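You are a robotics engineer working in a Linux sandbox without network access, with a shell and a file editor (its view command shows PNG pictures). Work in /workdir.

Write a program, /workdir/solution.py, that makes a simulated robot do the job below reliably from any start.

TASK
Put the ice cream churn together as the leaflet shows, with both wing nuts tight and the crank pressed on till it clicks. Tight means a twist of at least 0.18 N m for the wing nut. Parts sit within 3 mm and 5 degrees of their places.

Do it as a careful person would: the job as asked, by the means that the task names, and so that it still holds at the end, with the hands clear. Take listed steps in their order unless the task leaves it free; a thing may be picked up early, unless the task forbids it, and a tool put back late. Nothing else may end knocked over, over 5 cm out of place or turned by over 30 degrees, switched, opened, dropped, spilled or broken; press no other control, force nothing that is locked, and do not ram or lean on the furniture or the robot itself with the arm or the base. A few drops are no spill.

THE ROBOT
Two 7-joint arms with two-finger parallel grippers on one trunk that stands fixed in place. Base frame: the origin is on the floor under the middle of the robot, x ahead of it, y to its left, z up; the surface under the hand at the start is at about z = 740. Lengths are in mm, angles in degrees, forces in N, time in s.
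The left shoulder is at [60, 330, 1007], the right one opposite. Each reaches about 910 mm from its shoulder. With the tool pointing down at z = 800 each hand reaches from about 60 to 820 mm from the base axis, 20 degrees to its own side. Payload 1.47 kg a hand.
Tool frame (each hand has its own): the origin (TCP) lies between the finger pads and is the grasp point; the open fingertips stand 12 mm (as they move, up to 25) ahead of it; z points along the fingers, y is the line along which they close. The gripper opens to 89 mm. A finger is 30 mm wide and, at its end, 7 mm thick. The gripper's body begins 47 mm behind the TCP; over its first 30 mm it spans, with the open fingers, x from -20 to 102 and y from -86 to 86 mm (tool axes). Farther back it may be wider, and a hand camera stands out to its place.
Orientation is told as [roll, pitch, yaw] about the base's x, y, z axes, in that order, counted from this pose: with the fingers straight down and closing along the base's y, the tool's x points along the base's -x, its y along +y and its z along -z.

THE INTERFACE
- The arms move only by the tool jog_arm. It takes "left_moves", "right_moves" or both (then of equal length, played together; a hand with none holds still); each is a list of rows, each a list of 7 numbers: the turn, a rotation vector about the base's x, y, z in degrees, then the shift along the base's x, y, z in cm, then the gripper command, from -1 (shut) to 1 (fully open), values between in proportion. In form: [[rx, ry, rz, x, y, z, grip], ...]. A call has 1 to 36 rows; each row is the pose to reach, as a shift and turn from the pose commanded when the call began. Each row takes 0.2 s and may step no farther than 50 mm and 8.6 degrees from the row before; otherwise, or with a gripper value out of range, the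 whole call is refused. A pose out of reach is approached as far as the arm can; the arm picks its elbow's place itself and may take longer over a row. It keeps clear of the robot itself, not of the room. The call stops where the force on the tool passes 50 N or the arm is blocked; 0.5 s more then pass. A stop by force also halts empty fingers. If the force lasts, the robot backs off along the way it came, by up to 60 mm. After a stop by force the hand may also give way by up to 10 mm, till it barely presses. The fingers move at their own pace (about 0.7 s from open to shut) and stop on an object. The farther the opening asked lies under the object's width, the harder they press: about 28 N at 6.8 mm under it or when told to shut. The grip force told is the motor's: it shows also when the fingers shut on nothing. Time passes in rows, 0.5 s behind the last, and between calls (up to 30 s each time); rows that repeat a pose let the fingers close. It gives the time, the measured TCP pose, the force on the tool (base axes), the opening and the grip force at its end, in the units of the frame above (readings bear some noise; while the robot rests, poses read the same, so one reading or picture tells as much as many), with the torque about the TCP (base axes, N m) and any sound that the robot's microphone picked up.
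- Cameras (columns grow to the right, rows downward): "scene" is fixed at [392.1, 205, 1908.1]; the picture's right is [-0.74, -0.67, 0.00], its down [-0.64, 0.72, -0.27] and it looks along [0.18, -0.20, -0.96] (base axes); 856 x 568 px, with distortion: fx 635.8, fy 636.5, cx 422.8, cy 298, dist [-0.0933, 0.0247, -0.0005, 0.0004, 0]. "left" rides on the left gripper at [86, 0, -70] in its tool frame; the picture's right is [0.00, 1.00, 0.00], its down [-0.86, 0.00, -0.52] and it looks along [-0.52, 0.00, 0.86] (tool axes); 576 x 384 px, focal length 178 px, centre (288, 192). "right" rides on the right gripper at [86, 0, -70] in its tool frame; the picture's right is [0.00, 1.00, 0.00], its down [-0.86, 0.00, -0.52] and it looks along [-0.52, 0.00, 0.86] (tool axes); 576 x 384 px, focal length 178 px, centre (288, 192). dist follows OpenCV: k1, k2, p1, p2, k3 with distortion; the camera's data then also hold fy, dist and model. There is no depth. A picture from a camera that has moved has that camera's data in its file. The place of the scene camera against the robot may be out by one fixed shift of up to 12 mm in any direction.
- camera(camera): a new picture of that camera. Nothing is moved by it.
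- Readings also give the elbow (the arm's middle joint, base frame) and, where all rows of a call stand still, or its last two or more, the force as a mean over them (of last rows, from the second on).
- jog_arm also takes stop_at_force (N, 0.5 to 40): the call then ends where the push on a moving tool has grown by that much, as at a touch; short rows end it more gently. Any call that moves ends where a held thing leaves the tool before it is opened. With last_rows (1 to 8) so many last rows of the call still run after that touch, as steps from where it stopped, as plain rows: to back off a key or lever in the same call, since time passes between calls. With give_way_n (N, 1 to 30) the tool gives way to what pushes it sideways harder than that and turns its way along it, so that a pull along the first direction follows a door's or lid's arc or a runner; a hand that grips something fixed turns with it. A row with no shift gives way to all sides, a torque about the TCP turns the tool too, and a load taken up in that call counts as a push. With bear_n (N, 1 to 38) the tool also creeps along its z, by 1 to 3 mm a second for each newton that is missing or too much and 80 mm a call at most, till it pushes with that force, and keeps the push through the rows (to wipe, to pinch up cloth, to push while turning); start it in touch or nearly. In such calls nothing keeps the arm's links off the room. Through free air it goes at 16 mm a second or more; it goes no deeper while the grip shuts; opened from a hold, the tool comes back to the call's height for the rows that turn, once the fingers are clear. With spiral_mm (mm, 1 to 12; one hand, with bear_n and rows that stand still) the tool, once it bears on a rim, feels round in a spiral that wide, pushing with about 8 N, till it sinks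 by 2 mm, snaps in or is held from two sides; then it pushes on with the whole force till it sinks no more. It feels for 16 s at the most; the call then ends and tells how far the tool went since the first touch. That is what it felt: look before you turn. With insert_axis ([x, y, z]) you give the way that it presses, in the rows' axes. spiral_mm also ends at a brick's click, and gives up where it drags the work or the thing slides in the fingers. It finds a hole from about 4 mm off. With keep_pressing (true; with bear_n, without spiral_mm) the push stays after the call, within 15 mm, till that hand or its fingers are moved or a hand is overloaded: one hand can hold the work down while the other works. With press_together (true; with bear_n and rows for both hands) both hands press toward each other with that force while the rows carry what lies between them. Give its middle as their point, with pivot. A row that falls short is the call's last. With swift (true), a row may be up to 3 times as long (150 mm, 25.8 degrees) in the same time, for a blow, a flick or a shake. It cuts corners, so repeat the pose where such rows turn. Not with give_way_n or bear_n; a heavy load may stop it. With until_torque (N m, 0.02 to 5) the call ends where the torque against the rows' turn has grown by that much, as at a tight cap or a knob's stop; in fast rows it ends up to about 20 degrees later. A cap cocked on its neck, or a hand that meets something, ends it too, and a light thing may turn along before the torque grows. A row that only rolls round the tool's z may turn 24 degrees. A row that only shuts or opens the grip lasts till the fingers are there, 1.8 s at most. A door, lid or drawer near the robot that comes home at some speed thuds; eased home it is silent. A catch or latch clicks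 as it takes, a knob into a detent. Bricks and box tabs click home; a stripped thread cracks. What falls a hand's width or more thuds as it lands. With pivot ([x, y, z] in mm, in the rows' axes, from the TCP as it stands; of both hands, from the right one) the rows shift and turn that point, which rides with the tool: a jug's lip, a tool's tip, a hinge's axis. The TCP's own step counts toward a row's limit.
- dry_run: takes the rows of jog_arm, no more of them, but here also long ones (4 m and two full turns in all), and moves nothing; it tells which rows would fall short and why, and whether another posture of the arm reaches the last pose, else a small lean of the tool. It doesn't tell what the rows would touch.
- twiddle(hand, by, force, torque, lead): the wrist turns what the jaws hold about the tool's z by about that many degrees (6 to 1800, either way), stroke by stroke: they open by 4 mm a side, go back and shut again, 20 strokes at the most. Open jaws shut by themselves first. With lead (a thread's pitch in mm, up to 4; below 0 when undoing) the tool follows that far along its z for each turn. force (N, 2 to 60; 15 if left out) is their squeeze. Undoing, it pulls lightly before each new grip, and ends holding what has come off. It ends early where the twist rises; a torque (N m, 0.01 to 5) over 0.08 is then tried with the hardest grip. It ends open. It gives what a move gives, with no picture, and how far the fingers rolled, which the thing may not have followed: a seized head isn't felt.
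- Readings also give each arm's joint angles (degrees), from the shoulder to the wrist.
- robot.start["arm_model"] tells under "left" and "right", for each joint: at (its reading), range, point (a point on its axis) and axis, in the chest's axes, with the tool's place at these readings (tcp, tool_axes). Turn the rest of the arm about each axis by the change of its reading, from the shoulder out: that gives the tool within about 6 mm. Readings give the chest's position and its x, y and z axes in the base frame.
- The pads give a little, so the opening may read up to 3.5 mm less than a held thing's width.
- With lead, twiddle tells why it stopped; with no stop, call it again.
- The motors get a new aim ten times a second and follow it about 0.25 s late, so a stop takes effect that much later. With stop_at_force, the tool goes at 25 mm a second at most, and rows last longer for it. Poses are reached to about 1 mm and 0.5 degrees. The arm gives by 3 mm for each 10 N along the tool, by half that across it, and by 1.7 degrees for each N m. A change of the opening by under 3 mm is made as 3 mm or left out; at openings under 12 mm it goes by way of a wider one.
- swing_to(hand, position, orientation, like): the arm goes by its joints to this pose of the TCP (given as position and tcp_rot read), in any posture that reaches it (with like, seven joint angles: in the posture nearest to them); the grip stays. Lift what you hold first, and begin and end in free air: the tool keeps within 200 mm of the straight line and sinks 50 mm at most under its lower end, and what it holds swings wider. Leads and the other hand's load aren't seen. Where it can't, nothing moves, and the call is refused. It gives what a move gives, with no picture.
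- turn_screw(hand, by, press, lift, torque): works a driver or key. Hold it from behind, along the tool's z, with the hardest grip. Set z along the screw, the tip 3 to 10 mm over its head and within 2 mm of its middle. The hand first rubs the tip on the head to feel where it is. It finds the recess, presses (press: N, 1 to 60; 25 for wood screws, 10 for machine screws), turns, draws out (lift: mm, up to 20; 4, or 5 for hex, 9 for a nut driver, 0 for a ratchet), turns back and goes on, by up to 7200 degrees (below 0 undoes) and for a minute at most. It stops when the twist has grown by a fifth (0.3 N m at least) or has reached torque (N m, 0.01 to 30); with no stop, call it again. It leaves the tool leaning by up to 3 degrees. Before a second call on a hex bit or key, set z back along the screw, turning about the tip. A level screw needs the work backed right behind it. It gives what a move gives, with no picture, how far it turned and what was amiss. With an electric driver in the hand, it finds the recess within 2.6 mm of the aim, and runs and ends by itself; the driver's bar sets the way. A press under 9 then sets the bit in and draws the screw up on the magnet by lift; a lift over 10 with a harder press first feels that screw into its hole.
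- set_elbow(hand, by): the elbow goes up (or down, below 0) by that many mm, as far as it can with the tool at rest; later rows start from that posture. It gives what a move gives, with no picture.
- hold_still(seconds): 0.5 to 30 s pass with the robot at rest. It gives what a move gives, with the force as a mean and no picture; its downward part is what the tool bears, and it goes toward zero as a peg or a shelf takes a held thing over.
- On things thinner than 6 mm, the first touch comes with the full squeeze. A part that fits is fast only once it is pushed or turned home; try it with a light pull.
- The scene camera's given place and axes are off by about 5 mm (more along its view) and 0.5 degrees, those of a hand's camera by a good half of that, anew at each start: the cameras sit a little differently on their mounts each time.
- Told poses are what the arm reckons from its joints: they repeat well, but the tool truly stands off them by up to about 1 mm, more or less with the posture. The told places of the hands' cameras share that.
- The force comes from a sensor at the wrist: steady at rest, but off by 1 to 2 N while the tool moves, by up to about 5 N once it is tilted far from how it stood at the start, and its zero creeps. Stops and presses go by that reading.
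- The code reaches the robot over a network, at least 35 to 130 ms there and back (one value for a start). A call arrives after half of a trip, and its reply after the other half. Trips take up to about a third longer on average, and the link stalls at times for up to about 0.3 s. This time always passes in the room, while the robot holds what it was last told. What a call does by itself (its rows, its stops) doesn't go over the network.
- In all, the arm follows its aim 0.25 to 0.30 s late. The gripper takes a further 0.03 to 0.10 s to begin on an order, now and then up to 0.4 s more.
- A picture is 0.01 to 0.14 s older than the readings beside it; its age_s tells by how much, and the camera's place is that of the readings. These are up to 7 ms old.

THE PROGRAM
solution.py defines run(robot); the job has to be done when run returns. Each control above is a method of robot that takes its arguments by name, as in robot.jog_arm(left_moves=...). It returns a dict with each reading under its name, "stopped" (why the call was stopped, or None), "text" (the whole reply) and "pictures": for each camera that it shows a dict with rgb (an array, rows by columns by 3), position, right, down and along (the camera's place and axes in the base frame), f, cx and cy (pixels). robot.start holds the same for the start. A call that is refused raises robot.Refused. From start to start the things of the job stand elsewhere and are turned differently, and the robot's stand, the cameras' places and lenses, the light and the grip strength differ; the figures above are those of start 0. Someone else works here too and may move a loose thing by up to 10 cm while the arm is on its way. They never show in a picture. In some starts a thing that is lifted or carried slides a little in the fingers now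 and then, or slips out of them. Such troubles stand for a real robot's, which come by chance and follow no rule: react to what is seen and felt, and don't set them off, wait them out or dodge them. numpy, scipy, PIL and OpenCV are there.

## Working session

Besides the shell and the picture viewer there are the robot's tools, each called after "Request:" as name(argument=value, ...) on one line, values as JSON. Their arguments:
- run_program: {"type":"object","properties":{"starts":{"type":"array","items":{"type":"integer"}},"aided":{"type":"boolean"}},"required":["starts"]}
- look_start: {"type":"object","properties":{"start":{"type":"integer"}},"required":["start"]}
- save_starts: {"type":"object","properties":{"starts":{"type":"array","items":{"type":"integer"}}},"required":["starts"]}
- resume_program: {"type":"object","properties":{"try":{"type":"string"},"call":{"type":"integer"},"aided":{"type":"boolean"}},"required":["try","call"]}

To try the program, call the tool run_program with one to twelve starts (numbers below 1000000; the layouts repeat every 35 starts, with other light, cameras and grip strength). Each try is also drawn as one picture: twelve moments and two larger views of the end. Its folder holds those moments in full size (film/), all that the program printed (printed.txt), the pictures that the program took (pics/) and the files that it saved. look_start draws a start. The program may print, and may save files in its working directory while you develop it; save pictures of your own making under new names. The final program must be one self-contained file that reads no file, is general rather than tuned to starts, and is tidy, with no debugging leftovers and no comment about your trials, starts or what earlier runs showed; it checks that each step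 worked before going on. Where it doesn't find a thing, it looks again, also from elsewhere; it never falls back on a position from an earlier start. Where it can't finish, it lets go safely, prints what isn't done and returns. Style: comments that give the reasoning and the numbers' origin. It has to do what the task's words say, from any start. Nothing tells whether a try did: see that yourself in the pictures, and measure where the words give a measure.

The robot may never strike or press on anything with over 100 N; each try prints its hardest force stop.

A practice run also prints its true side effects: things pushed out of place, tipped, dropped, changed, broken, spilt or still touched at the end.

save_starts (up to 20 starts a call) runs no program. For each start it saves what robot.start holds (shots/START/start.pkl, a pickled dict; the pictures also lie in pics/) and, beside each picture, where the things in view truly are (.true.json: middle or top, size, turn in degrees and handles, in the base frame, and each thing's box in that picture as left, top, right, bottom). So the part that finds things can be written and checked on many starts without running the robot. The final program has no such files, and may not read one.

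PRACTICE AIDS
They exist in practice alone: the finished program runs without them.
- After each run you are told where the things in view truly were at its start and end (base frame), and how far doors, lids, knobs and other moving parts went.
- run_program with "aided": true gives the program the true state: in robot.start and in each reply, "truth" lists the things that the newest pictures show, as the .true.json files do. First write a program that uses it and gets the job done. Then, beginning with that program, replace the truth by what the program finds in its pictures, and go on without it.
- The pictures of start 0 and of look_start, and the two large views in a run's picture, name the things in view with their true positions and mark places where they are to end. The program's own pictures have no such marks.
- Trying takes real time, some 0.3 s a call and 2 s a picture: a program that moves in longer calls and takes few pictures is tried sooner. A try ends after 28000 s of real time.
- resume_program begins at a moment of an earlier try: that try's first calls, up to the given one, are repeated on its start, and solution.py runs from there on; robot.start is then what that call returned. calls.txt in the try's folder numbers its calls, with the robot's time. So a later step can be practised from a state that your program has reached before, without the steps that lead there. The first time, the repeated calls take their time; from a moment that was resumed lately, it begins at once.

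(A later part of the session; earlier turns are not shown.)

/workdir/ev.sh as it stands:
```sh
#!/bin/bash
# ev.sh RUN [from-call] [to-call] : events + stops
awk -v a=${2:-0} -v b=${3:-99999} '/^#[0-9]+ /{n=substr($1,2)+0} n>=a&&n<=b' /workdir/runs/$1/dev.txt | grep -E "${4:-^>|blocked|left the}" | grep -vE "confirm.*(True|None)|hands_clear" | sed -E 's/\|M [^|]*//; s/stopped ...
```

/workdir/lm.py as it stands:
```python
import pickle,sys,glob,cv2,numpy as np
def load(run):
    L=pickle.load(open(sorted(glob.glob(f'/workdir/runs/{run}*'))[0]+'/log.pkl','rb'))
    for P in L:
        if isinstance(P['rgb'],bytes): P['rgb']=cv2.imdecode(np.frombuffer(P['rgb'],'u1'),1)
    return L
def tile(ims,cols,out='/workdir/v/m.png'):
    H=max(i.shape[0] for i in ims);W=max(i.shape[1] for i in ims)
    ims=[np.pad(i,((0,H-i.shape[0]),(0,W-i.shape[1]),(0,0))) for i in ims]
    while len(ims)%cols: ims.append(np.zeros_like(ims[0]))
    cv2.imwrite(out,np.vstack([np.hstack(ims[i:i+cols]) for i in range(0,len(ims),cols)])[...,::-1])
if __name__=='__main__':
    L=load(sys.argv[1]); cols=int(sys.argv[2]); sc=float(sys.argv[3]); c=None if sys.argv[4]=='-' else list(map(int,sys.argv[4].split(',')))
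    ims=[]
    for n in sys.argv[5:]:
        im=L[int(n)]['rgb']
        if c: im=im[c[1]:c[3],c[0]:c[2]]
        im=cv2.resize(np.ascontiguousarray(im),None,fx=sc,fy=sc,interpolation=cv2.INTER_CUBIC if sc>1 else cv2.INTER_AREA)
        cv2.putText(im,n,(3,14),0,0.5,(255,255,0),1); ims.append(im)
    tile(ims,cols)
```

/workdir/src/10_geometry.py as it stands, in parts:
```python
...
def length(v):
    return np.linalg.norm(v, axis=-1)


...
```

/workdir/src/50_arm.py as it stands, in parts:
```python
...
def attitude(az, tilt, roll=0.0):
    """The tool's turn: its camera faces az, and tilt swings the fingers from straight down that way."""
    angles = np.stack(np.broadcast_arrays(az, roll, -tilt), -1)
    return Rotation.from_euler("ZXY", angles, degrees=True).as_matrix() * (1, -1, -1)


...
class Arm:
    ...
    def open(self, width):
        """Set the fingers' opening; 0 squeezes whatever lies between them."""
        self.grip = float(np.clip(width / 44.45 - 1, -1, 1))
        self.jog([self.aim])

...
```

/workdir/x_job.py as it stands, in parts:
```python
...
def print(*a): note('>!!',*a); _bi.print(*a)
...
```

```bash
cd /workdir && W=170 ./ev.sh 022_start9 0 9999 | head -110
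```

```text
> find pail True max0.68 last0.00 wNone (704.2 -50.9 739.5) yaw-90 lean0.0 err -0.8 -0.9 -0.5 t0 y-90 [5s]
> find bridge True max0.80 last0.14 wNone (736.2 -312.9 739.5) yaw99 lean0.0 err -0.8 -0.9 -0.5 t0 y-81 [4s]
> find dasher False max0.52 last0.18 wNone  [3s]
> find can True max0.84 last0.84 wNone (626.6 148.6 739.5) yaw-4 lean0.0 err -0.4 -0.4 0.1 t0 y-166 
> find crank True max0.68 last0.00 wNone (494.6 -208.2 751.1) yaw92 lean90.0 err -0.7 0.7 -0.9 t88 y92 [4s]
> find lid True max0.85 last0.85 wNone (514.6 26.8 739.1) yaw-1 lean0.0 err -0.4 -1.2 -0.4 t0 y75 
> find Rnut True max0.63 last0.46 wNone (589.1 -121.9 746.6) yaw-121 lean90.0 err -1.5 -0.2 -0.4 t90 y-121 [2s]
> find Lnut True max0.60 last0.41 wNone (441.9 -217.9 746.2) yaw142 lean90.0 err -1.2 -0.1 -0.8 t90 y142 
> advance ===== can #18
> find can False max0.88 last0.55 w12  
> next_move can r M c1.9 az40 t20>az55 t20 px-0 d10.0 w72 [4s]
#31 88 r 3 |p 624.6 148.1 880.6|a 38.6 19.9 0.1|F 0.1 0.2 0.5|o 48.0|J 22 49 28 71 -29 46 16|  3 (right hand): the held thing left the tool; the commanded pose is now the
>!! can: it slipped out of the fingers
> advance ===== can #35
> look_for ===== can #35
> find can True max0.91 last0.87 w250 (622.2 133.5 739.9) yaw9 lean0.0 err 0.2 -0.5 0.5 t0 y-170 
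> find can False max0.90 last0.62 w12  
> next_move can r M c1.9 az40 t20>az2 t20 px-3 d10.0 w72 [3s]
> check_hold can pinch moved 0.1 0.0 0.4 turn -0.1 0.3 0.1 agree 0.82 err 1.0 0.2 0.2 t0 y155 
> check_hold can pinch moved 0.1 -0.0 0.2 turn -0.0 -0.3 0.1 agree 0.69 err 0.5 0.4 -0.6 t0 y155 
> misfit can 0.83 local (-0.4 1.1 2.0) yaw60 lean0.3 err 0.2 0.3 2.4 t0 y155 
> find_on_churn can True mounted True 
> advance ===== dasher #64
> look_for ===== dasher #64
> find dasher True max0.56 last0.00 wNone (796.4 156.1 740.0) yaw53 lean0.0 err -0.6 -0.9 0.0 t0 y54 [7s]
> find dasher False max0.58 last0.15 w12  
> next_move dasher l M c1.8 az17 t30>az-37 t30 px-3 d10.0 w12 
#90 207 l 3 |p 791.8 155.2 918.5|a 16.8 30.1 0.3|F -0.1 -0.4 -1.0|o 0.0|J 24 44 -11 73 -15 40 44|  3 (left hand): the held thing left the tool; the commanded pose is now 
>!! dasher: it slipped out of the fingers
> advance ===== dasher #93
> look_for ===== dasher #93
> find dasher False max0.51 last0.04 w250  [2s]
> find dasher True max0.55 last0.00 w250 (797.1 156.2 740.0) yaw54 lean0.0 err 0.1 -0.8 0.0 t0 y54 [5s]
> find dasher False max0.58 last0.07 w12  [2s]
> next_move dasher l M c1.8 az17 t30>az-37 t30 px-3 d10.0 w12 
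#112 251 l 3 |p 793.1 154.7 918.5|a 17.1 29.9 0.0|F 0.3 -0.7 -1.2|o 0.0|J 36 47 -29 72 5 40 34|  3 (left hand): the held thing left the tool; the commanded pose is now th
>!! dasher: it slipped out of the fingers
> advance ===== dasher #115
> look_for ===== dasher #115
> find dasher True max0.68 last0.48 w250 (808.7 130.7 764.0) yaw29 lean90.0 err -0.3 -0.9 0.0 t90 y29 [2s]
> find dasher False max0.74 last0.16 w12  
> next_move dasher NONE [3s]
> advance ===== dasher #140
> find dasher False max0.74 last0.12 w12  
> next_move dasher NONE [3s]
> advance ===== dasher #163
> find dasher False max0.74 last0.23 w12  
> next_move dasher NONE [3s]
> advance ===== dasher #185
> find dasher False max0.71 last0.17 w12  [2s]
> next_move dasher NONE [3s]
> advance ===== dasher #206
> find dasher False max0.71 last0.19 w12  
> next_move dasher NONE [4s]
>!! dasher: there is no way to reach it
> advance ===== dasher #214
> find dasher False max0.70 last0.18 w12  [2s]
> next_move dasher NONE [4s]
>!! dasher: there is no way to reach it
> advance ===== dasher #221
> find dasher False max0.71 last0.19 w12  
> next_move dasher NONE [4s]
>!! dasher: there is no way to reach it
> advance ===== dasher #228
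> find dasher False max0.71 last0.16 w12  
> next_move dasher NONE [4s]
>!! dasher: there is no way to reach it
> advance ===== dasher #235
> find dasher False max0.71 last0.24 w12  [2s]
> next_move dasher NONE [4s]
>!! dasher: there is no way to reach it
> advance ===== dasher #242
> find dasher False max0.71 last0.30 w12  [2s]
> next_move dasher NONE [4s]
>!! dasher: there is no way to reach it
> advance ===== dasher #250
> find dasher False max0.71 last0.20 w12  
> next_move dasher NONE [3s]
>!! dasher: there is no way to reach it
> advance ===== dasher #257
> find dasher False max0.72 last0.17 w12  [2s]
> next_move dasher NONE [4s]
>!! dasher: there is no way to reach it
>!! Not done: the dasher is not on; the lid is not on; the bridge is not on; the Rnut is not on; the Lnut is not on; the crank is not on
```

```bash
cd /workdir && for s in 0 2 5 7 24 41; do echo "== $s"; W=150 ./ev.sh 022_start$s 0 9999 '^>!!|find .* True .* w250|find_on_churn.*False mounted|everywhere' | uniq -c | head -30; done; python3 lm.py 022_start1 2 1.3 - 9 10 11 12
```

```text
== 0
      1 >!! Rnut: the arm fell short
      1 >!! Lnut: it slipped out of the fingers
      1 >!! crank: it slipped out of the fingers
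      1 > find crank True max0.76 last0.21 w250 (485.2 92.1 740.0) yaw77 lean0.0 err 0.2 0.3 -0.0 t0 y78 [2s]
      1 >!! The churn is put together.
== 2
      1 > find pail True max0.86 last0.00 w250 (604.2 -100.5 739.7) yaw-90 lean0.0 err -0.8 -0.5 -0.3 t0 y-90 
      1 >!! The churn is put together.
== 5
      1 > find Rnut True max0.61 last0.21 w250 (534.1 -366.5 746.9) yaw46 lean90.0 err -0.8 0.8 -0.1 t90 y45 [2s]
      1 >!! bridge: it has been moved
      1 > find bridge True max0.81 last0.27 w250 (709.5 -189.0 739.9) yaw115 lean0.0 err -0.5 -0.0 -0.1 t0 y-65 [5s]
      1 > find Lnut True max0.60 last0.25 w250 (468.9 -333.4 746.9) yaw-79 lean90.0 err -0.1 0.5 -0.1 t90 y-79 [2s]
      1 > find Lnut True max0.61 last0.16 w250 (468.0 -332.1 746.9) yaw-75 lean90.0 err -0.8 1.0 -0.1 t90 y-79 [2s]
      1 > find Lnut True max0.65 last0.21 w250 (467.7 -333.1 746.9) yaw-78 lean90.0 err -1.2 0.5 -0.1 t90 y-79 [3s]
      6 >!! Rnut: the pail has been moved
      1 >!! Not done: the Rnut is not tight; the Lnut is not on; the crank is not on
== 7
      1 >!! dasher: it slipped out of the fingers
      1 > find dasher True max0.64 last0.33 w250 (497.3 -64.7 764.2) yaw143 lean90.0 err -0.4 0.5 0.2 t90 y143 [2s]
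      1 >!! Rnut: the arm fell short
      1 >!! Rnut: it slipped out of the fingers
      8 >!! Lnut: it does not go in
      1 > find pail True max0.80 last0.55 w250 (616.3 -106.7 740.0) yaw-92 lean0.0 err -0.7 0.3 0.0 t0 y-92 [3s]
      1 > find pail True max0.81 last0.29 w250 (616.2 -106.8 740.1) yaw-92 lean0.0 err -0.8 0.2 0.1 t0 y-92 
      1 >!! crank: it is not where it seemed to be
      1 > find pail True max0.81 last0.29 w250 (616.3 -106.7 740.0) yaw-92 lean0.0 err -0.7 0.3 0.0 t0 y-92 
      1 > find pail True max0.80 last0.29 w250 (616.0 -106.6 739.9) yaw-92 lean0.0 err -1.0 0.4 -0.1 t0 y-92 
      1 > find pail True max0.81 last0.28 w250 (616.2 -106.6 739.9) yaw-92 lean0.0 err -0.8 0.4 -0.1 t0 y-92 
      1 >!! crank: it is not where it seemed to be
      1 > find pail True max0.82 last0.31 w250 (616.3 -106.6 740.0) yaw-92 lean0.0 err -0.7 0.4 0.0 t0 y-92 
      1 >!! crank: it slipped out of the fingers
      1 > find crank True max0.74 last0.08 w250 (471.5 94.4 751.9) yaw17 lean90.0 err -0.3 0.8 -0.1 t88 y17 [3s]
      1 >!! crank: it slipped out of the fingers
      1 >!! The churn is put together.
== 24
      1 >!! Rnut: the arm fell short
      1 >!! Rnut: the fingers did not close on it
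      1 > find Rnut True max0.62 last0.25 w250 (736.0 -15.4 750.5) yaw173 lean113.0 err -0.8 -1.2 0.1 t113 y172 [3s]
      1 >!! Rnut: it slipped out of the fingers
      1 >!! Lnut: the arm fell short
      1 >!! Lnut: it slipped out of the fingers
      1 >!! The churn is put together.
== 41
      1 >!! lid: it slipped out of the fingers
      1 > find lid True max0.79 last0.24 w250 (483.2 198.2 739.9) yaw2 lean0.0 err 0.2 0.2 0.4 t0 y-178 
      1 >!! bridge: it has been moved
      1 > find bridge True max0.86 last0.42 w250 (502.7 -182.0 739.7) yaw58 lean0.0 err -0.3 0.0 -0.3 t0 y58 [4s]
      1 > find pail True max0.86 last0.00 w250 (604.8 99.5 740.1) yaw-90 lean0.0 err -0.2 -0.5 0.1 t0 y-90 
      1 >!! Rnut: the arm fell short
      1 >!! Rnut: the fingers did not close on it
      2 >!! Rnut: the arm fell short
      1 > find Lnut True max0.63 last0.16 w250 (388.9 19.7 750.6) yaw149 lean113.0 err -0.8 -0.5 -0.8 t90 y147 [3s]
      1 > find Lnut True max0.63 last0.22 w250 (388.8 20.4 750.6) yaw147 lean113.0 err -0.7 -0.0 -0.8 t90 y147 [2s]
      1 > find Lnut True max0.70 last0.19 w250 (388.0 19.9 746.9) yaw146 lean90.0 err -0.8 0.2 -0.1 t90 y147 [3s]
      1 > find pail True max0.81 last0.41 w250 (605.2 98.7 740.1) yaw-89 lean0.0 err 0.2 -0.3 0.1 t0 y-89 [4s]
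      1 > find pail True max0.80 last0.51 w250 (605.3 98.7 740.1) yaw-89 lean0.0 err 0.3 -0.3 0.1 t0 y-89 
      1 >!! Lnut: it is not where it seemed to be
      1 > find pail True max0.81 last0.51 w250 (605.3 98.5 740.1) yaw-89 lean0.0 err 0.3 -0.5 0.1 t0 y-89 
      1 >!! The churn is put together.
```

View /workdir/v/m.png

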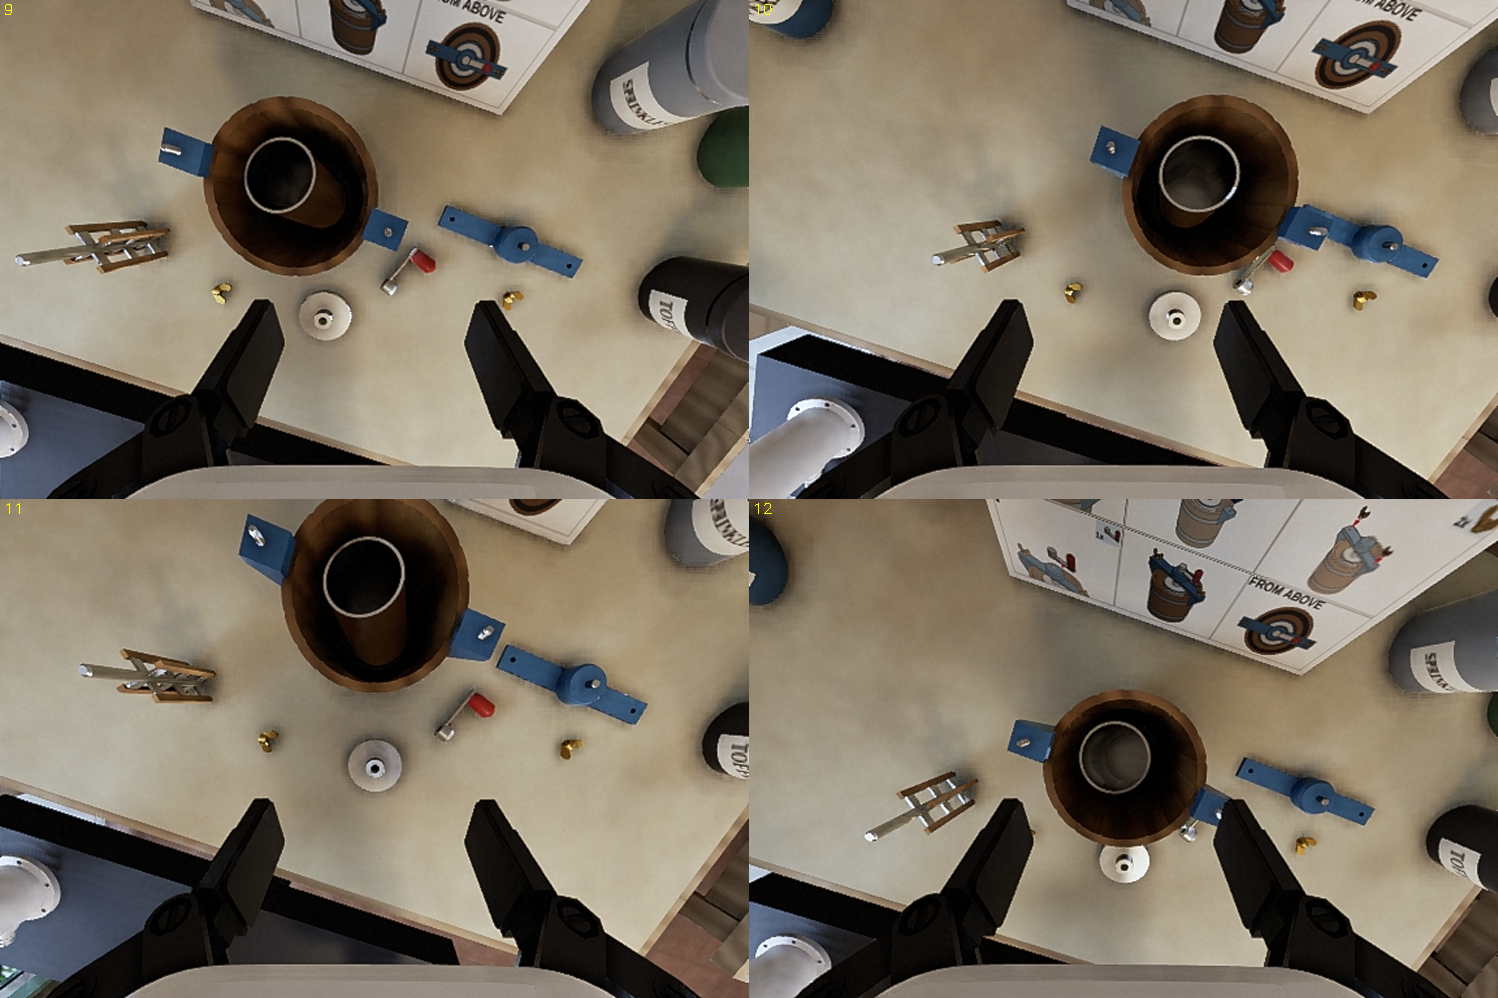

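```bash
cd /workdir && for s in 0 7 24 41; do echo "== $s"; grep -n -B7 'fell short' runs/022_start$s/dev.txt | grep -E 'next_move|reach|fell' | sed -E 's/\|M [^|]*//; s/\|F [^|]*//' | cut -c1-420 | head -14; done; python3 - <<'E'
import pickle
S=pickle.load(open('/workdir/shots/0/start.pkl','rb'))
for s in ('left','right'):
    m=S['arm_model'][s]; print(s,m if not isinstance(m,dict) else {k:v for k,v in m.items()})
E
```

```text
== 0
227-#138 264 r 20 |p 660.8 -124.0 962.5|a -47.3 -29.4 -0.1|o 43.9|J 16 65 -38 22 59 115 56|  {'right hand out of reach, approached as far as the arm can': 'row 7 (row 7: the arm is stretched; short by 2.0 mm and 5.0 degrees)'}
228-#139 265 r 13 |p 658.4 -123.6 961.9|a -44.8 -28.3 0.0|o 43.9|J 16 65 -38 21 57 116 55|  {'right hand out of reach, approached as far as the arm can': 'row 1 (row 1: the arm is stretched; short by 2.0 mm and 3.0 degrees)'}
229:>!! right wing nut: the arm fell short
== 7
287:>!! right wing nut: the arm fell short
== 24
252:>!! right wing nut: the arm fell short
523:>!! left wing nut: the arm fell short
== 41
284-> next_move right wing nut r M c5.8 az-82 t-10>az30 t80 px-3 d3.4 w34 
286-#162 321 r 20 |p 722.7 -104.0 924.6|a -52.7 -1.1 -0.2|o 50.0|J 21 68 -14 18 14 95 69|  {'right hand out of reach, approached as far as the arm can': 'row 14 (row 14: the arm is stretched; short by 7.0 mm and 6.0 degrees)'}
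287-#163 322 r 6 |p 723.7 -104.8 923.3|a -55.4 -1.9 -0.1|o 50.0|J 20 63 -9 27 10 91 72|  {'right hand out of reach, approached as far as the arm can': 'row 1 (row 1: the arm is stretched; short by 5.0 mm and 3.0 degrees)'}
288:>!! right wing nut: the arm fell short
328-> next_move right wing nut r M c18.3 az-83 t-15>az77 t75 px7 d4.5 w34 
330-#187 374 r 20 |p 716.9 -96.7 925.8|a -47.8 -2.7 -0.2|o 49.6|J 22 67 -19 19 20 96 64|  {'right hand out of reach, approached as far as the arm can': 'row 13 (row 13: the arm is stretched; short by 8.0 mm and 6.0 degrees)'}
331-#188 375 r 7 |p 717.5 -98.8 924.7|a -50.7 -3.9 0.0|o 49.6|J 22 65 -18 23 20 94 66|  {'right hand out of reach, approached as far as the arm can': 'row 1 (row 1: the arm is stretched; short by 5.0 mm and 3.0 degrees)'}
332:>!! right wing nut: the arm fell short
348-> next_move right wing nut r M c19.5 az-82 t-15>az77 t75 px7 d4.5 w34 
350-#198 397 r 20 |p 718.3 -98.9 926.5|a -47.3 -2.7 0.1|o 49.6|J 23 68 -29 18 29 97 62|  {'right hand out of reach, approached as far as the arm can': 'row 13 (row 13: the arm is stretched; short by 6.0 mm and 6.0 degrees)'}
351-#199 398 r 7 |p 719.4 -100.8 924.8|a -50.0 -3.7 0.2|o 49.6|J 23 67 -28 22 29 95 63|  {'right hand out of reach, approached as far as the arm can': 'row 1 (row 1: the arm is stretched; short by 5.0 mm and 3.0 degrees)'}
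352:>!! right wing nut: the arm fell short
left {'at': [-23.97, 8.1, -18.86, 101.13, 2.72, 71.26, 136.48], 'range': [[-175.0, 175.0], [-116.0, 118.0], [-175.0, 175.0], [-3.0, 181.0], [-175.0, 175.0], [-95.0, 178.0], [-175.0, 175.0]], 'point': [[60.0, 330.0, 0.0], [60.0, 330.0, 0.0], [97.7, 346.8, 290.1], [135.8, 382.3, 283.1], [391.4, 620.1, 246.1], [391.4, 620.1, 246.1], [446.5, 672.5, 149.1]], 'axis': [[0.0, 0.0, -1.0], [-0.4063, 0.9138, 0.0], [-0.1288, -0.0573, -0.99], [-0.6769, 0.7346, 0.0456], [-0.6862, -0.6523, 0.3219], [-0.6888, 0.7249, 0.0006], [0.0008, 0.0, 1.0]], 'slides': [False, False, False, False, False, False, False], 'tcp': [446.3, 672.5, -0.7], 'tool_axes': [[-1.0, -0.0003, 0.0008], [-0.0003, 1.0, 0.0], [-0.0008, 0.0, -1.0]]}
right {'at': [112.19, -40.73, -87.01, 95.39, -40.73, 87.83, -152.03], 'range': [[-175.0, 175.0], [-116.0, 118.0], [-175.0, 175.0], [-3.0, 181.0], [-175.0, 175.0], [-95.0, 178.0], [-175.0, 175.0]], 'point': [[60.0, -330.0, 0.0], [60.0, -330.0, 0.0], [132.2, -507.0, 222.0], [180.0, -485.3, 223.8], [507.9, -368.4, 269.8], [507.9, -368.4, 269.8], [575.1, -332.8, 172.8]], 'axis': [[0.0, 0.0, 1.0], [-0.9259, -0.3777, 0.0], [0.2464, -0.6042, 0.7577], [-0.3341, 0.681, 0.6517], [0.8826, 0.4687, -0.0373], [-0.4691, 0.8832, -0.0006], [0.0008, -0.0002, -1.0]], 'slides': [False, False, False, False, False, False, False], 'tcp': [575.2, -332.8, 23.0], 'tool_axes': [[-1.0, -0.0001, -0.0008], [-0.0001, 1.0, -0.0002], [0.0008, -0.0002, -1.0]]}
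```

```bash
cd /workdir && cat > t11.py <<'E'
# span of my model against the elbow angle, over all logged readings
import re,glob,sys
from lib import *
rows=[]
for f in glob.glob('runs/02[12]_*/dev.txt'):
    for l in open(f):
        m=re.match(r'#(\d+) \d+ ([lr]) .*\|p ([^|]*)\|a ([^|]*)\|.*\|J ([^|]*)\|(.*)',l)
        if m:
            p=np.array(m[3].split(),float); a=np.array(m[4].split(),float); J=np.array(m[5].split(),float)
            R=attitude(a[0],a[1],a[2]); sh=np.array([60,330 if m[2]=='l' else -330,1007.])
            along=R[:,2]; w=p-247*along; back=sh-w; b=back@along; side=length(back-b*along)
            rows.append((np.hypot(b,side-76),b,side,*J,'reach' in m[6],*a[:2],*p))
r=np.array(rows); print(len(r))
np.set_printoptions(precision=0,suppress=True,linewidth=200)
k=np.argsort(-r[:,0]); 
for i in k[:400:14]: print(r[i])
print('oor'); 
for x in r[r[:,10]>0]: print(x)
E
timeout 200 python3 t11.py; grep -h -o "'[a-z]* hand out of[^}]*" runs/022*/dev.txt | sed -E 's/[0-9.]+/N/g' | sort | uniq -c | sort -rn | head
```

```text
3551
[ 649.  177.  700.   20.   64.   -9.   24.   10.   92.   72.    1.  -55.   -2.  723. -106.  930.]
[ 648.  182.  698.   22.   68.  -27.   19.   28.   97.   64.    1.  -50.   -4.  718. -102.  929.]
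[ 636.  -63.  709. -147.  -73.  128.   43.   48.   69.    5.    0.   -4.   10.  788. -147.  818.]
[ 629. -140.  690.    7.   70.   29.   51.   -5.   52.  -65.    0.   83.   25.  738.   -1.  769.]
[ 627. -141.  687.   21.   65.    6.   52.    5.   51.  136.    0.  116.  -16.  734.  -11.  777.]
[625. 169. 677.  13.  51.  32.  54. -24.  81.  23.   0.  15.  -0. 656.  -8. 928.]
[623. 164. 677.   8.  54.  45.  54. -35.  83. -68.   0. 110.  -0. 656.  -8. 925.]
[623. 165. 677.   7.  54.  46.  54. -36.  84. -76.   0. 118.  -0. 656.  -8. 928.]
[623. 163. 677.   6.  55.  48.  54. -38.  84. -75.   0. 118.   0. 656.  -8. 924.]
[622. 162. 677.   7.  54.  45.  54. -35.  83. -68.   0. 110.   0. 656.  -8. 923.]
[622. 160. 677.   6.  54.  47.  55. -37.  83. -75.   0. 118.   0. 656.  -8. 924.]
[619. -58. 692.  19.  54.   8.  58.   6.  56. 136.   0. 115. -16. 724.   0. 857.]
[ 618.  -74.  690.  175.  -68. -105.   54.  -73.   74.   30.    0.  -18.   20.  750.   17.  940.]
[617. -74. 689.   0.  49.  21.  58. -16.  55.   0.   0. -18.  20. 800. 170. 940.]
[613.  -1. 689.  14.  51.  17.  61.  -3.  60. 134.   0. 109. -14. 708.  13. 881.]
[610. 319. 596.  59.  48.  28.  62. -21.  93.  -1.   1.  85. -19. 232. 232. 888.]
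[ 608.  106.  675.  -27.  102.   95.   64.  -19.   70.  -89.    0. -106.   84.  663.   13.  903.]
[ 607.  102.  674.  -27.  102.   95.   64.  -19.   70.  -88.    0. -106.   84.  663.   11.  908.]
[ 606.  134.  667. -127.  -58.  157.   64.   31.   76. -154.    0. -180.   16.  519.  106.  769.]
[ 606.   99.  674.  -27.  102.   94.   64.  -17.   69.  -90.    0. -106.   85.  662.   11.  903.]
[606. 166. 658.  14.  42.  19.  65. -13.  75.  96.   0.  64.  -0. 654.  46. 927.]
[ 605.   94.  674.  -27.  101.   94.   65.  -19.   69.  -88.    0. -106.   83.  666.   12.  908.]
[ 605.  100.  672.  -27.  102.   94.   65.  -18.   69.  -89.    0. -106.   85.  661.   11.  903.]
[ 605.   95.  673.  -27.  102.   97.   65.  -23.   69.  -87.    0. -106.   82.  664.   11.  908.]
[604. 162. 658.  12.  43.  22.  66. -15.  74.  89.   0.  57.  -0. 654.  46. 922.]
[604. 161. 658.  13.  42.  20.  66. -14.  74.  96.   0.  64.  -0. 654.  46. 922.]
[ 604.   96.  672.  -27.  104.   97.   65.  -23.   69.  -87.    0. -106.   83.  662.   12.  903.]
[603. 117. 668.  17.  42.  19.  66. -14.  70.   9.   0. -26.   5. 652.   2. 933.]
[603. 158. 658.  -1.  49.  46.  65. -34.  78. -52.   0. -93.   0. 654.  46. 922.]
oor
[ 648.  171.  701.   21.   68.  -14.   18.   14.   95.   69.    1.  -53.   -1.  723. -104.  925.]
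[ 649.  171.  702.   20.   63.   -9.   27.   10.   91.   72.    1.  -55.   -2.  724. -105.  923.]
[ 649.  177.  700.   20.   64.   -9.   24.   10.   92.   72.    1.  -55.   -2.  723. -106.  930.]
[ 649.  181.  699.   20.   64.   -9.   24.   10.   93.   72.    1.  -55.   -2.  721. -106.  934.]
[648. 181. 699.  22.  67. -19.  19.  20.  96.  64.   1. -48.  -3. 717. -97. 926.]
[648. 181. 699.  22.  65. -18.  23.  20.  94.  66.   1. -51.  -4. 718. -99. 925.]
[ 648.  184.  698.   21.   67.  -16.   19.   18.   96.   66.    1.  -51.   -4.  717. -100.  929.]
[ 649.  191.  696.   21.   65.  -16.   22.   18.   95.   66.    1.  -51.   -4.  716. -100.  935.]
[648. 179. 699.  23.  68. -29.  18.  29.  97.  62.   1. -47.  -3. 718. -99. 926.]
[ 649.  179.  700.   23.   67.  -28.   22.   29.   95.   63.    1.  -50.   -4.  719. -101.  925.]
[ 648.  182.  698.   22.   68.  -27.   19.   28.   97.   64.    1.  -50.   -4.  718. -102.  929.]
[ 648.  187.  697.   22.   66.  -27.   20.   28.   96.   64.    1.  -50.   -4.  717. -103.  934.]
[ 337. -333.   24.   -8.    7.   18.  140. -176.   51.  175.    1.    6.   84.  632. -248.  947.]
[ 338. -335.   28.   -8.    8.   18.  140. -175.   52.  175.    1.    6.   85.  632. -240.  948.]
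[649.  -1. 725.  24.  73.  10.  26.  -4.  76. 134.   1. 106.  -8. 716. -25. 834.]
[648.  16. 724.  25.  71.   7.  28.  -2.  76. 132.   1. 104.  -7. 711. -24. 836.]
[649.  30. 724.  26.  73.   7.  22.  -2.  80. 132.   1. 104.  -7. 710. -24. 856.]
[ 274. -273.   58.  -60.  -75.   94.  148.  175.   41. -100.    1.  -15.   79.  547.  152.  938.]
[ 274. -274.   57.  -60.  -76.   94.  148.  176.   41. -100.    1.  -15.   79.  548.  152.  937.]
[ 207. -181.  177.  -62.  -69.   80.  162.  139.   72. -100.    1.  -36.   61.  486.  175.  910.]
[575. 278. 580.  52.  43.  31.  78. -21.  84.   4.   1.  81. -18. 234. 204. 859.]
[575. 278. 579.  52.  42.  31.  78. -21.  84.   4.   1.  81. -18. 234. 203. 860.]
[575. 279. 579.  52.  42.  31.  78. -21.  84.   4.   1.  81. -18. 234. 203. 861.]
[575. 278. 579.  52.  42.  31.  78. -21.  84.   4.   1.  81. -18. 234. 203. 861.]
[578. 280. 581.  51.  44.  32.  76. -23.  85.   3.   1.  82. -18. 234. 205. 858.]
[578. 280. 581.  51.  44.  32.  76. -23.  85.   3.   1.  82. -18. 234. 205. 858.]
[579. 284. 581.  52.  44.  32.  76. -22.  85.   3.   1.  82. -18. 234. 206. 861.]
[579. 284. 581.  52.  44.  32.  76. -22.  85.   3.   1.  82. -18. 234. 206. 861.]
[578. 275. 584.  51.  44.  33.  76. -24.  85.   4.   1.  83. -18. 234. 207. 855.]
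[578. 275. 584.  51.  44.  33.  76. -24.  85.   4.   1.  83. -18. 233. 207. 855.]
[580. 280. 584.  51.  44.  34.  76. -24.  85.   4.   1.  83. -18. 233. 209. 860.]
[580. 279. 584.  51.  44.  34.  76. -24.  85.   4.   1.  83. -18. 233. 209. 859.]
[582. 283. 584.  51.  45.  34.  75. -24.  86.   4.   1.  82. -18. 233. 209. 858.]
[582. 283. 584.  51.  45.  34.  75. -24.  86.   4.   1.  83. -18. 233. 209. 858.]
[580. 280. 584.  55.  43.  28.  76. -20.  84.   2.   1.  83. -18. 233. 209. 857.]
[581. 281. 585.  55.  44.  28.  75. -20.  84.   2.   1.  83. -18. 232. 210. 857.]
[582. 280. 586.  55.  44.  28.  75. -20.  85.   1.   1.  83. -18. 233. 211. 857.]
[583. 280. 588.  55.  44.  28.  74. -20.  85.   1.   1.  83. -18. 233. 212. 856.]
[585. 283. 587.  55.  44.  28.  74. -20.  85.   1.   1.  83. -19. 233. 212. 857.]
[584. 283. 587.  55.  44.  28.  74. -20.  85.   1.   1.  83. -19. 233. 212. 857.]
[584. 279. 589.  55.  44.  28.  74. -20.  85.   1.   1.  83. -18. 233. 213. 855.]
[584. 279. 589.  55.  44.  28.  74. -20.  85.   1.   1.  83. -18. 232. 213. 855.]
[589. 283. 593.  56.  46.  28.  72. -21.  86.   1.   1.  83. -19. 233. 217. 853.]
[589. 282. 593.  56.  46.  28.  72. -21.  86.   1.   1.  83. -19. 232. 218. 853.]
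[603. 322. 586.  58.  45.  28.  66. -20.  92.   0.   1.  83. -19. 232. 223. 893.]
[603. 322. 586.  58.  45.  28.  66. -20.  92.   0.   1.  83. -19. 233. 223. 893.]
[594. 285. 597.  57.  47.  28.  70. -21.  87.   0.   1.  84. -19. 232. 222. 853.]
[594. 285. 597.  57.  47.  28.  70. -21.  87.   0.   1.  84. -19. 232. 222. 853.]
[607. 322. 591.  58.  47.  28.  64. -21.  93.  -1.   1.  84. -19. 233. 228. 890.]
[607. 323. 590.  58.  47.  28.  64. -21.  93.  -1.   1.  84. -19. 232. 228. 891.]
[596. 284. 601.  57.  48.  28.  69. -22.  87.   0.   1.  85. -19. 231. 226. 852.]
[596. 283. 600.  57.  48.  28.  69. -22.  87.   0.   1.  85. -19. 231. 226. 853.]
[610. 319. 596.  59.  48.  28.  63. -21.  93.  -1.   1.  85. -19. 232. 232. 889.]
[610. 319. 596.  59.  48.  28.  62. -21.  93.  -1.   1.  85. -19. 232. 232. 888.]
[601. 287. 604.  58.  49.  28.  67. -22.  88.   0.   1.  85. -19. 231. 230. 852.]
[601. 286. 604.  58.  49.  28.  67. -22.  88.   0.   1.  85. -19. 231. 230. 852.]
[613. 322. 598.  60.  49.  28.  60. -22.  94.  -1.   1.  85. -19. 231. 235. 888.]
[613. 322. 598.  60.  49.  28.  60. -22.  94.  -1.   1.  85. -19. 231. 235. 888.]
[648. 329. 635.  73.  68.  15.  25. -17. 108. -11.   1.  90. -20. 226. 274. 873.]
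[649. 332. 634.  74.  68.  14.  24. -17. 108. -11.   1.  90. -20. 226. 273. 876.]
[ 648.  335.  631.   16.   65.  -38.   22.   59.  115.   56.    1.  -47.  -29.  661. -124.  962.]
[ 648.  340.  628.   16.   65.  -38.   21.   57.  116.   55.    1.  -45.  -28.  658. -124.  962.]
[ 648.  341.  627.   15.   66.  -36.   20.   56.  116.   56.    1.  -45.  -28.  658. -125.  966.]
[ 648.  341.  627.   15.   65.  -36.   21.   55.  115.   55.    1.  -45.  -28.  658. -125.  967.]
     38 'right hand out of reach, approached as far as the arm can': 'row N (row N: the arm would meet the other arm; short by N mm and N degrees)'
     18 'right hand out of reach, approached as far as the arm can': 'row N (row N: the arm is stretched; short by N mm and N degrees)'
      3 'left hand out of reach, approached as far as the arm can': 'row N (row N: the arm is stretched; short by N mm and N degrees)'
      3 'left hand out of reach, approached as far as the arm can': "row N (row N: the arm would meet the robot's body; short by N mm and N degrees)"
      2 'right hand out of reach, approached as far as the arm can': 'row N (row N: joint N, N at its end (N is at the shoulder); short by N mm and N degrees)'
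```

```bash
cd /workdir && grep -n "=====" runs/022_start7/dev.txt | cut -c1-60 | tr '\n' ';' ; echo; W=190 ./ev.sh 022_start7 140 420 '^>' | head -90
```

```text
27:> advance ===== can #18;68:> advance ===== dasher #42;95:> advance ===== dasher #57;96:> look_for ===== dasher #57;137:> advance ===== dasher #83;179:> advance ===== lid #109;218:> advance ===== bridge #133;257:> advance ===== right wing nut #158;292:> advance ===== right wing nut #183;333:> advance ===== right wing nut #211;334:> look_for ===== right wing nut #211;342:> tighten ===== right wing nut #215;416:> advance ===== left wing nut #287;443:> advance ===== left wing nut #307;552:> advance ===== left wing nut #385;660:> advance ===== left wing nut #462;769:> advance ===== left wing nut #540;877:> advance ===== left wing nut #617;986:> advance ===== left wing nut #695;1094:> advance ===== left wing nut #772;1202:> advance ===== left wing nut #849;1310:> advance ===== left wing nut #926;1370:> tighten ===== left wing nut #968;1449:> advance ===== crank #1045;1450:> look_for ===== crank #1045;1495:> advance ===== crank #1080;1503:> look_for ===== pail #1084;1517:> look_for ===== pail #1092;1536:> advance ===== crank #1103;1537:> look_for ===== pail #1103;1551:> look_for ===== pail #1111;1565:> look_for ===== pail #1119;1584:> advance ===== crank #1130;1585:> look_for ===== pail #1130;1617:> advance ===== crank #1153;1645:> advance ===== crank #1173;1646:> look_for ===== crank #1173;1675:> advance ===== crank #1192;1676:> look_for ===== crank #1192;
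> check_hold bridge pinch moved -0.1 -0.0 6.4 turn -0.2 0.2 0.1 agree 0.83 err -1.4 0.9 -1.2 t0 y-90 
> check_hold bridge pinch moved 0.0 0.0 0.0 turn 0.0 -0.1 0.0 agree 0.83 err -1.1 0.3 -1.0 t0 y-90 
> misfit bridge 0.27 local (0.1 -0.1 -0.8) yaw-180 lean0.3 err -1.1 0.3 -0.7 t0 y-90 
> find_on_churn bridge True mounted True 
> advance ===== Rnut #158
> find Rnut False max0.59 last0.29 w12  [2s]
> next_move Rnut r M c3.5 az-125 t-0>az15 t90 px0 d6.3 w34 
> check_hold Rnut pinch moved 0.2 -0.0 -0.9 turn 0.2 3.1 -0.1 agree 0.67 err -0.5 0.3 0.5 t90 y-35 
>!! Rnut: the arm fell short
> advance ===== Rnut #183
> find Rnut False max0.63 last0.22 w12  [2s]
> next_move Rnut r M c3.7 az-128 t-0>az45 t90 px0 d6.4 w34 
> check_hold Rnut pinch moved 0.3 0.2 -0.8 turn -0.0 1.1 -0.9 agree 0.43 err -0.4 -0.3 1.3 t4 y118 
> check_hold Rnut pinch moved 0.9 0.2 -1.1 turn -0.1 1.9 -0.5 agree 0.48 err -1.7 -1.9 2.9 t4 y118 
>!! Rnut: it slipped out of the fingers
> advance ===== Rnut #211
> look_for ===== Rnut #211
> misfit Rnut 0.47 local (-0.6 0.9 -1.1) yaw154 lean0.7 err -0.0 0.3 -0.5 t0 y63 
> find_on_churn Rnut True mounted True 
> tighten ===== Rnut #215
> advance ===== Lnut #287
> find Lnut False max0.71 last0.22 w12  [2s]
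> next_move Lnut r lean90@529,10 c5.9 az-31 t55>az45 t55 px-10 d4.1 w34 
> check_hold Lnut pinch moved 0.5 -0.0 0.9 turn 0.1 -5.0 0.0 agree 0.74 err -0.5 0.2 0.2 t90 y137 
> advance ===== Lnut #307
> find Lnut True max0.66 last0.25 w12 (532.1 13.0 750.5) yaw135 lean113.0 err -0.7 0.4 0.2 t113 y136 [2s]
> next_move Lnut l M c7.8 az45 t-25>az-76 t88 px10 d2.2 w34 
> check_hold Lnut pinch moved -1.8 -0.1 1.6 turn 0.1 6.8 0.2 agree 0.72 err -0.1 -0.4 0.3 t5 y14 
> check_hold Lnut pinch moved 0.3 0.0 -0.4 turn 0.0 0.9 0.2 agree 0.72 err 0.4 0.6 0.9 t2 y14 
> check_hold Lnut pinch moved 0.3 0.1 -0.5 turn 0.1 0.1 -0.0 agree 0.73 err -0.1 0.5 1.9 t3 y14 
> check_hold Lnut pinch moved 0.2 0.1 -0.2 turn 0.1 0.0 -0.1 agree 0.71 err -0.4 0.7 1.7 t3 y14 
> check_hold Lnut pinch moved 0.1 0.0 -0.1 turn 0.1 0.1 0.0 agree 0.73 err -1.1 0.7 1.8 t3 y14 
> check_hold Lnut pinch moved -0.2 -0.1 0.2 turn 0.1 -0.2 0.3 agree 0.71 err -0.7 0.6 1.2 t3 y14 
> check_hold Lnut pinch moved 0.0 0.1 0.0 turn 0.0 0.2 -0.2 agree 0.69 err -0.6 1.0 1.1 t4 y14 
> check_hold Lnut pinch moved -0.0 0.0 0.1 turn -0.1 0.2 -0.2 agree 0.69 err -0.1 1.1 1.7 t3 y14 
> check_hold Lnut pinch moved -0.2 -0.1 0.2 turn 0.0 -0.2 0.4 agree 0.73 err -0.5 0.3 1.2 t4 y14 
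> check_hold Lnut pinch moved 0.2 0.0 -0.2 turn -0.0 0.0 -0.2 agree 0.73 err -0.4 0.7 1.9 t4 y14 
> check_hold Lnut pinch moved 0.1 0.1 -0.1 turn -0.0 -0.1 -0.1 agree 0.68 err -0.6 1.0 1.8 t3 y14 
> check_hold Lnut pinch moved -1.0 -0.2 1.3 turn 0.0 -0.9 -0.2 agree 0.65 err 0.0 -0.4 0.6 t116 y136 
>!! Lnut: it does not go in
> advance ===== Lnut #385
> find Lnut False max0.66 last0.31 w12  [3s]
> next_move Lnut l M c9.3 az46 t-25>az-106 t88 px10 d2.3 w34 
> check_hold Lnut pinch moved -0.2 0.1 -0.1 turn -0.2 4.2 -0.3 agree 0.77 err 0.6 0.7 1.2 t2 y-16 
> check_hold Lnut pinch moved -0.1 -0.1 0.2 turn -0.1 1.0 0.1 agree 0.77 err -0.2 0.4 1.5 t2 y-16 
> check_hold Lnut pinch moved -0.0 0.0 0.0 turn -0.1 0.1 -0.1 agree 0.80 err 0.5 0.3 0.7 t3 y-16 
> check_hold Lnut pinch moved 0.1 0.0 -0.1 turn -0.0 0.1 -0.0 agree 0.79 err 0.5 0.7 0.7 t4 y-16 
> check_hold Lnut pinch moved -0.1 0.0 0.2 turn -0.0 -0.0 -0.0 agree 0.79 err 0.4 -0.1 1.1 t4 y-16 
```

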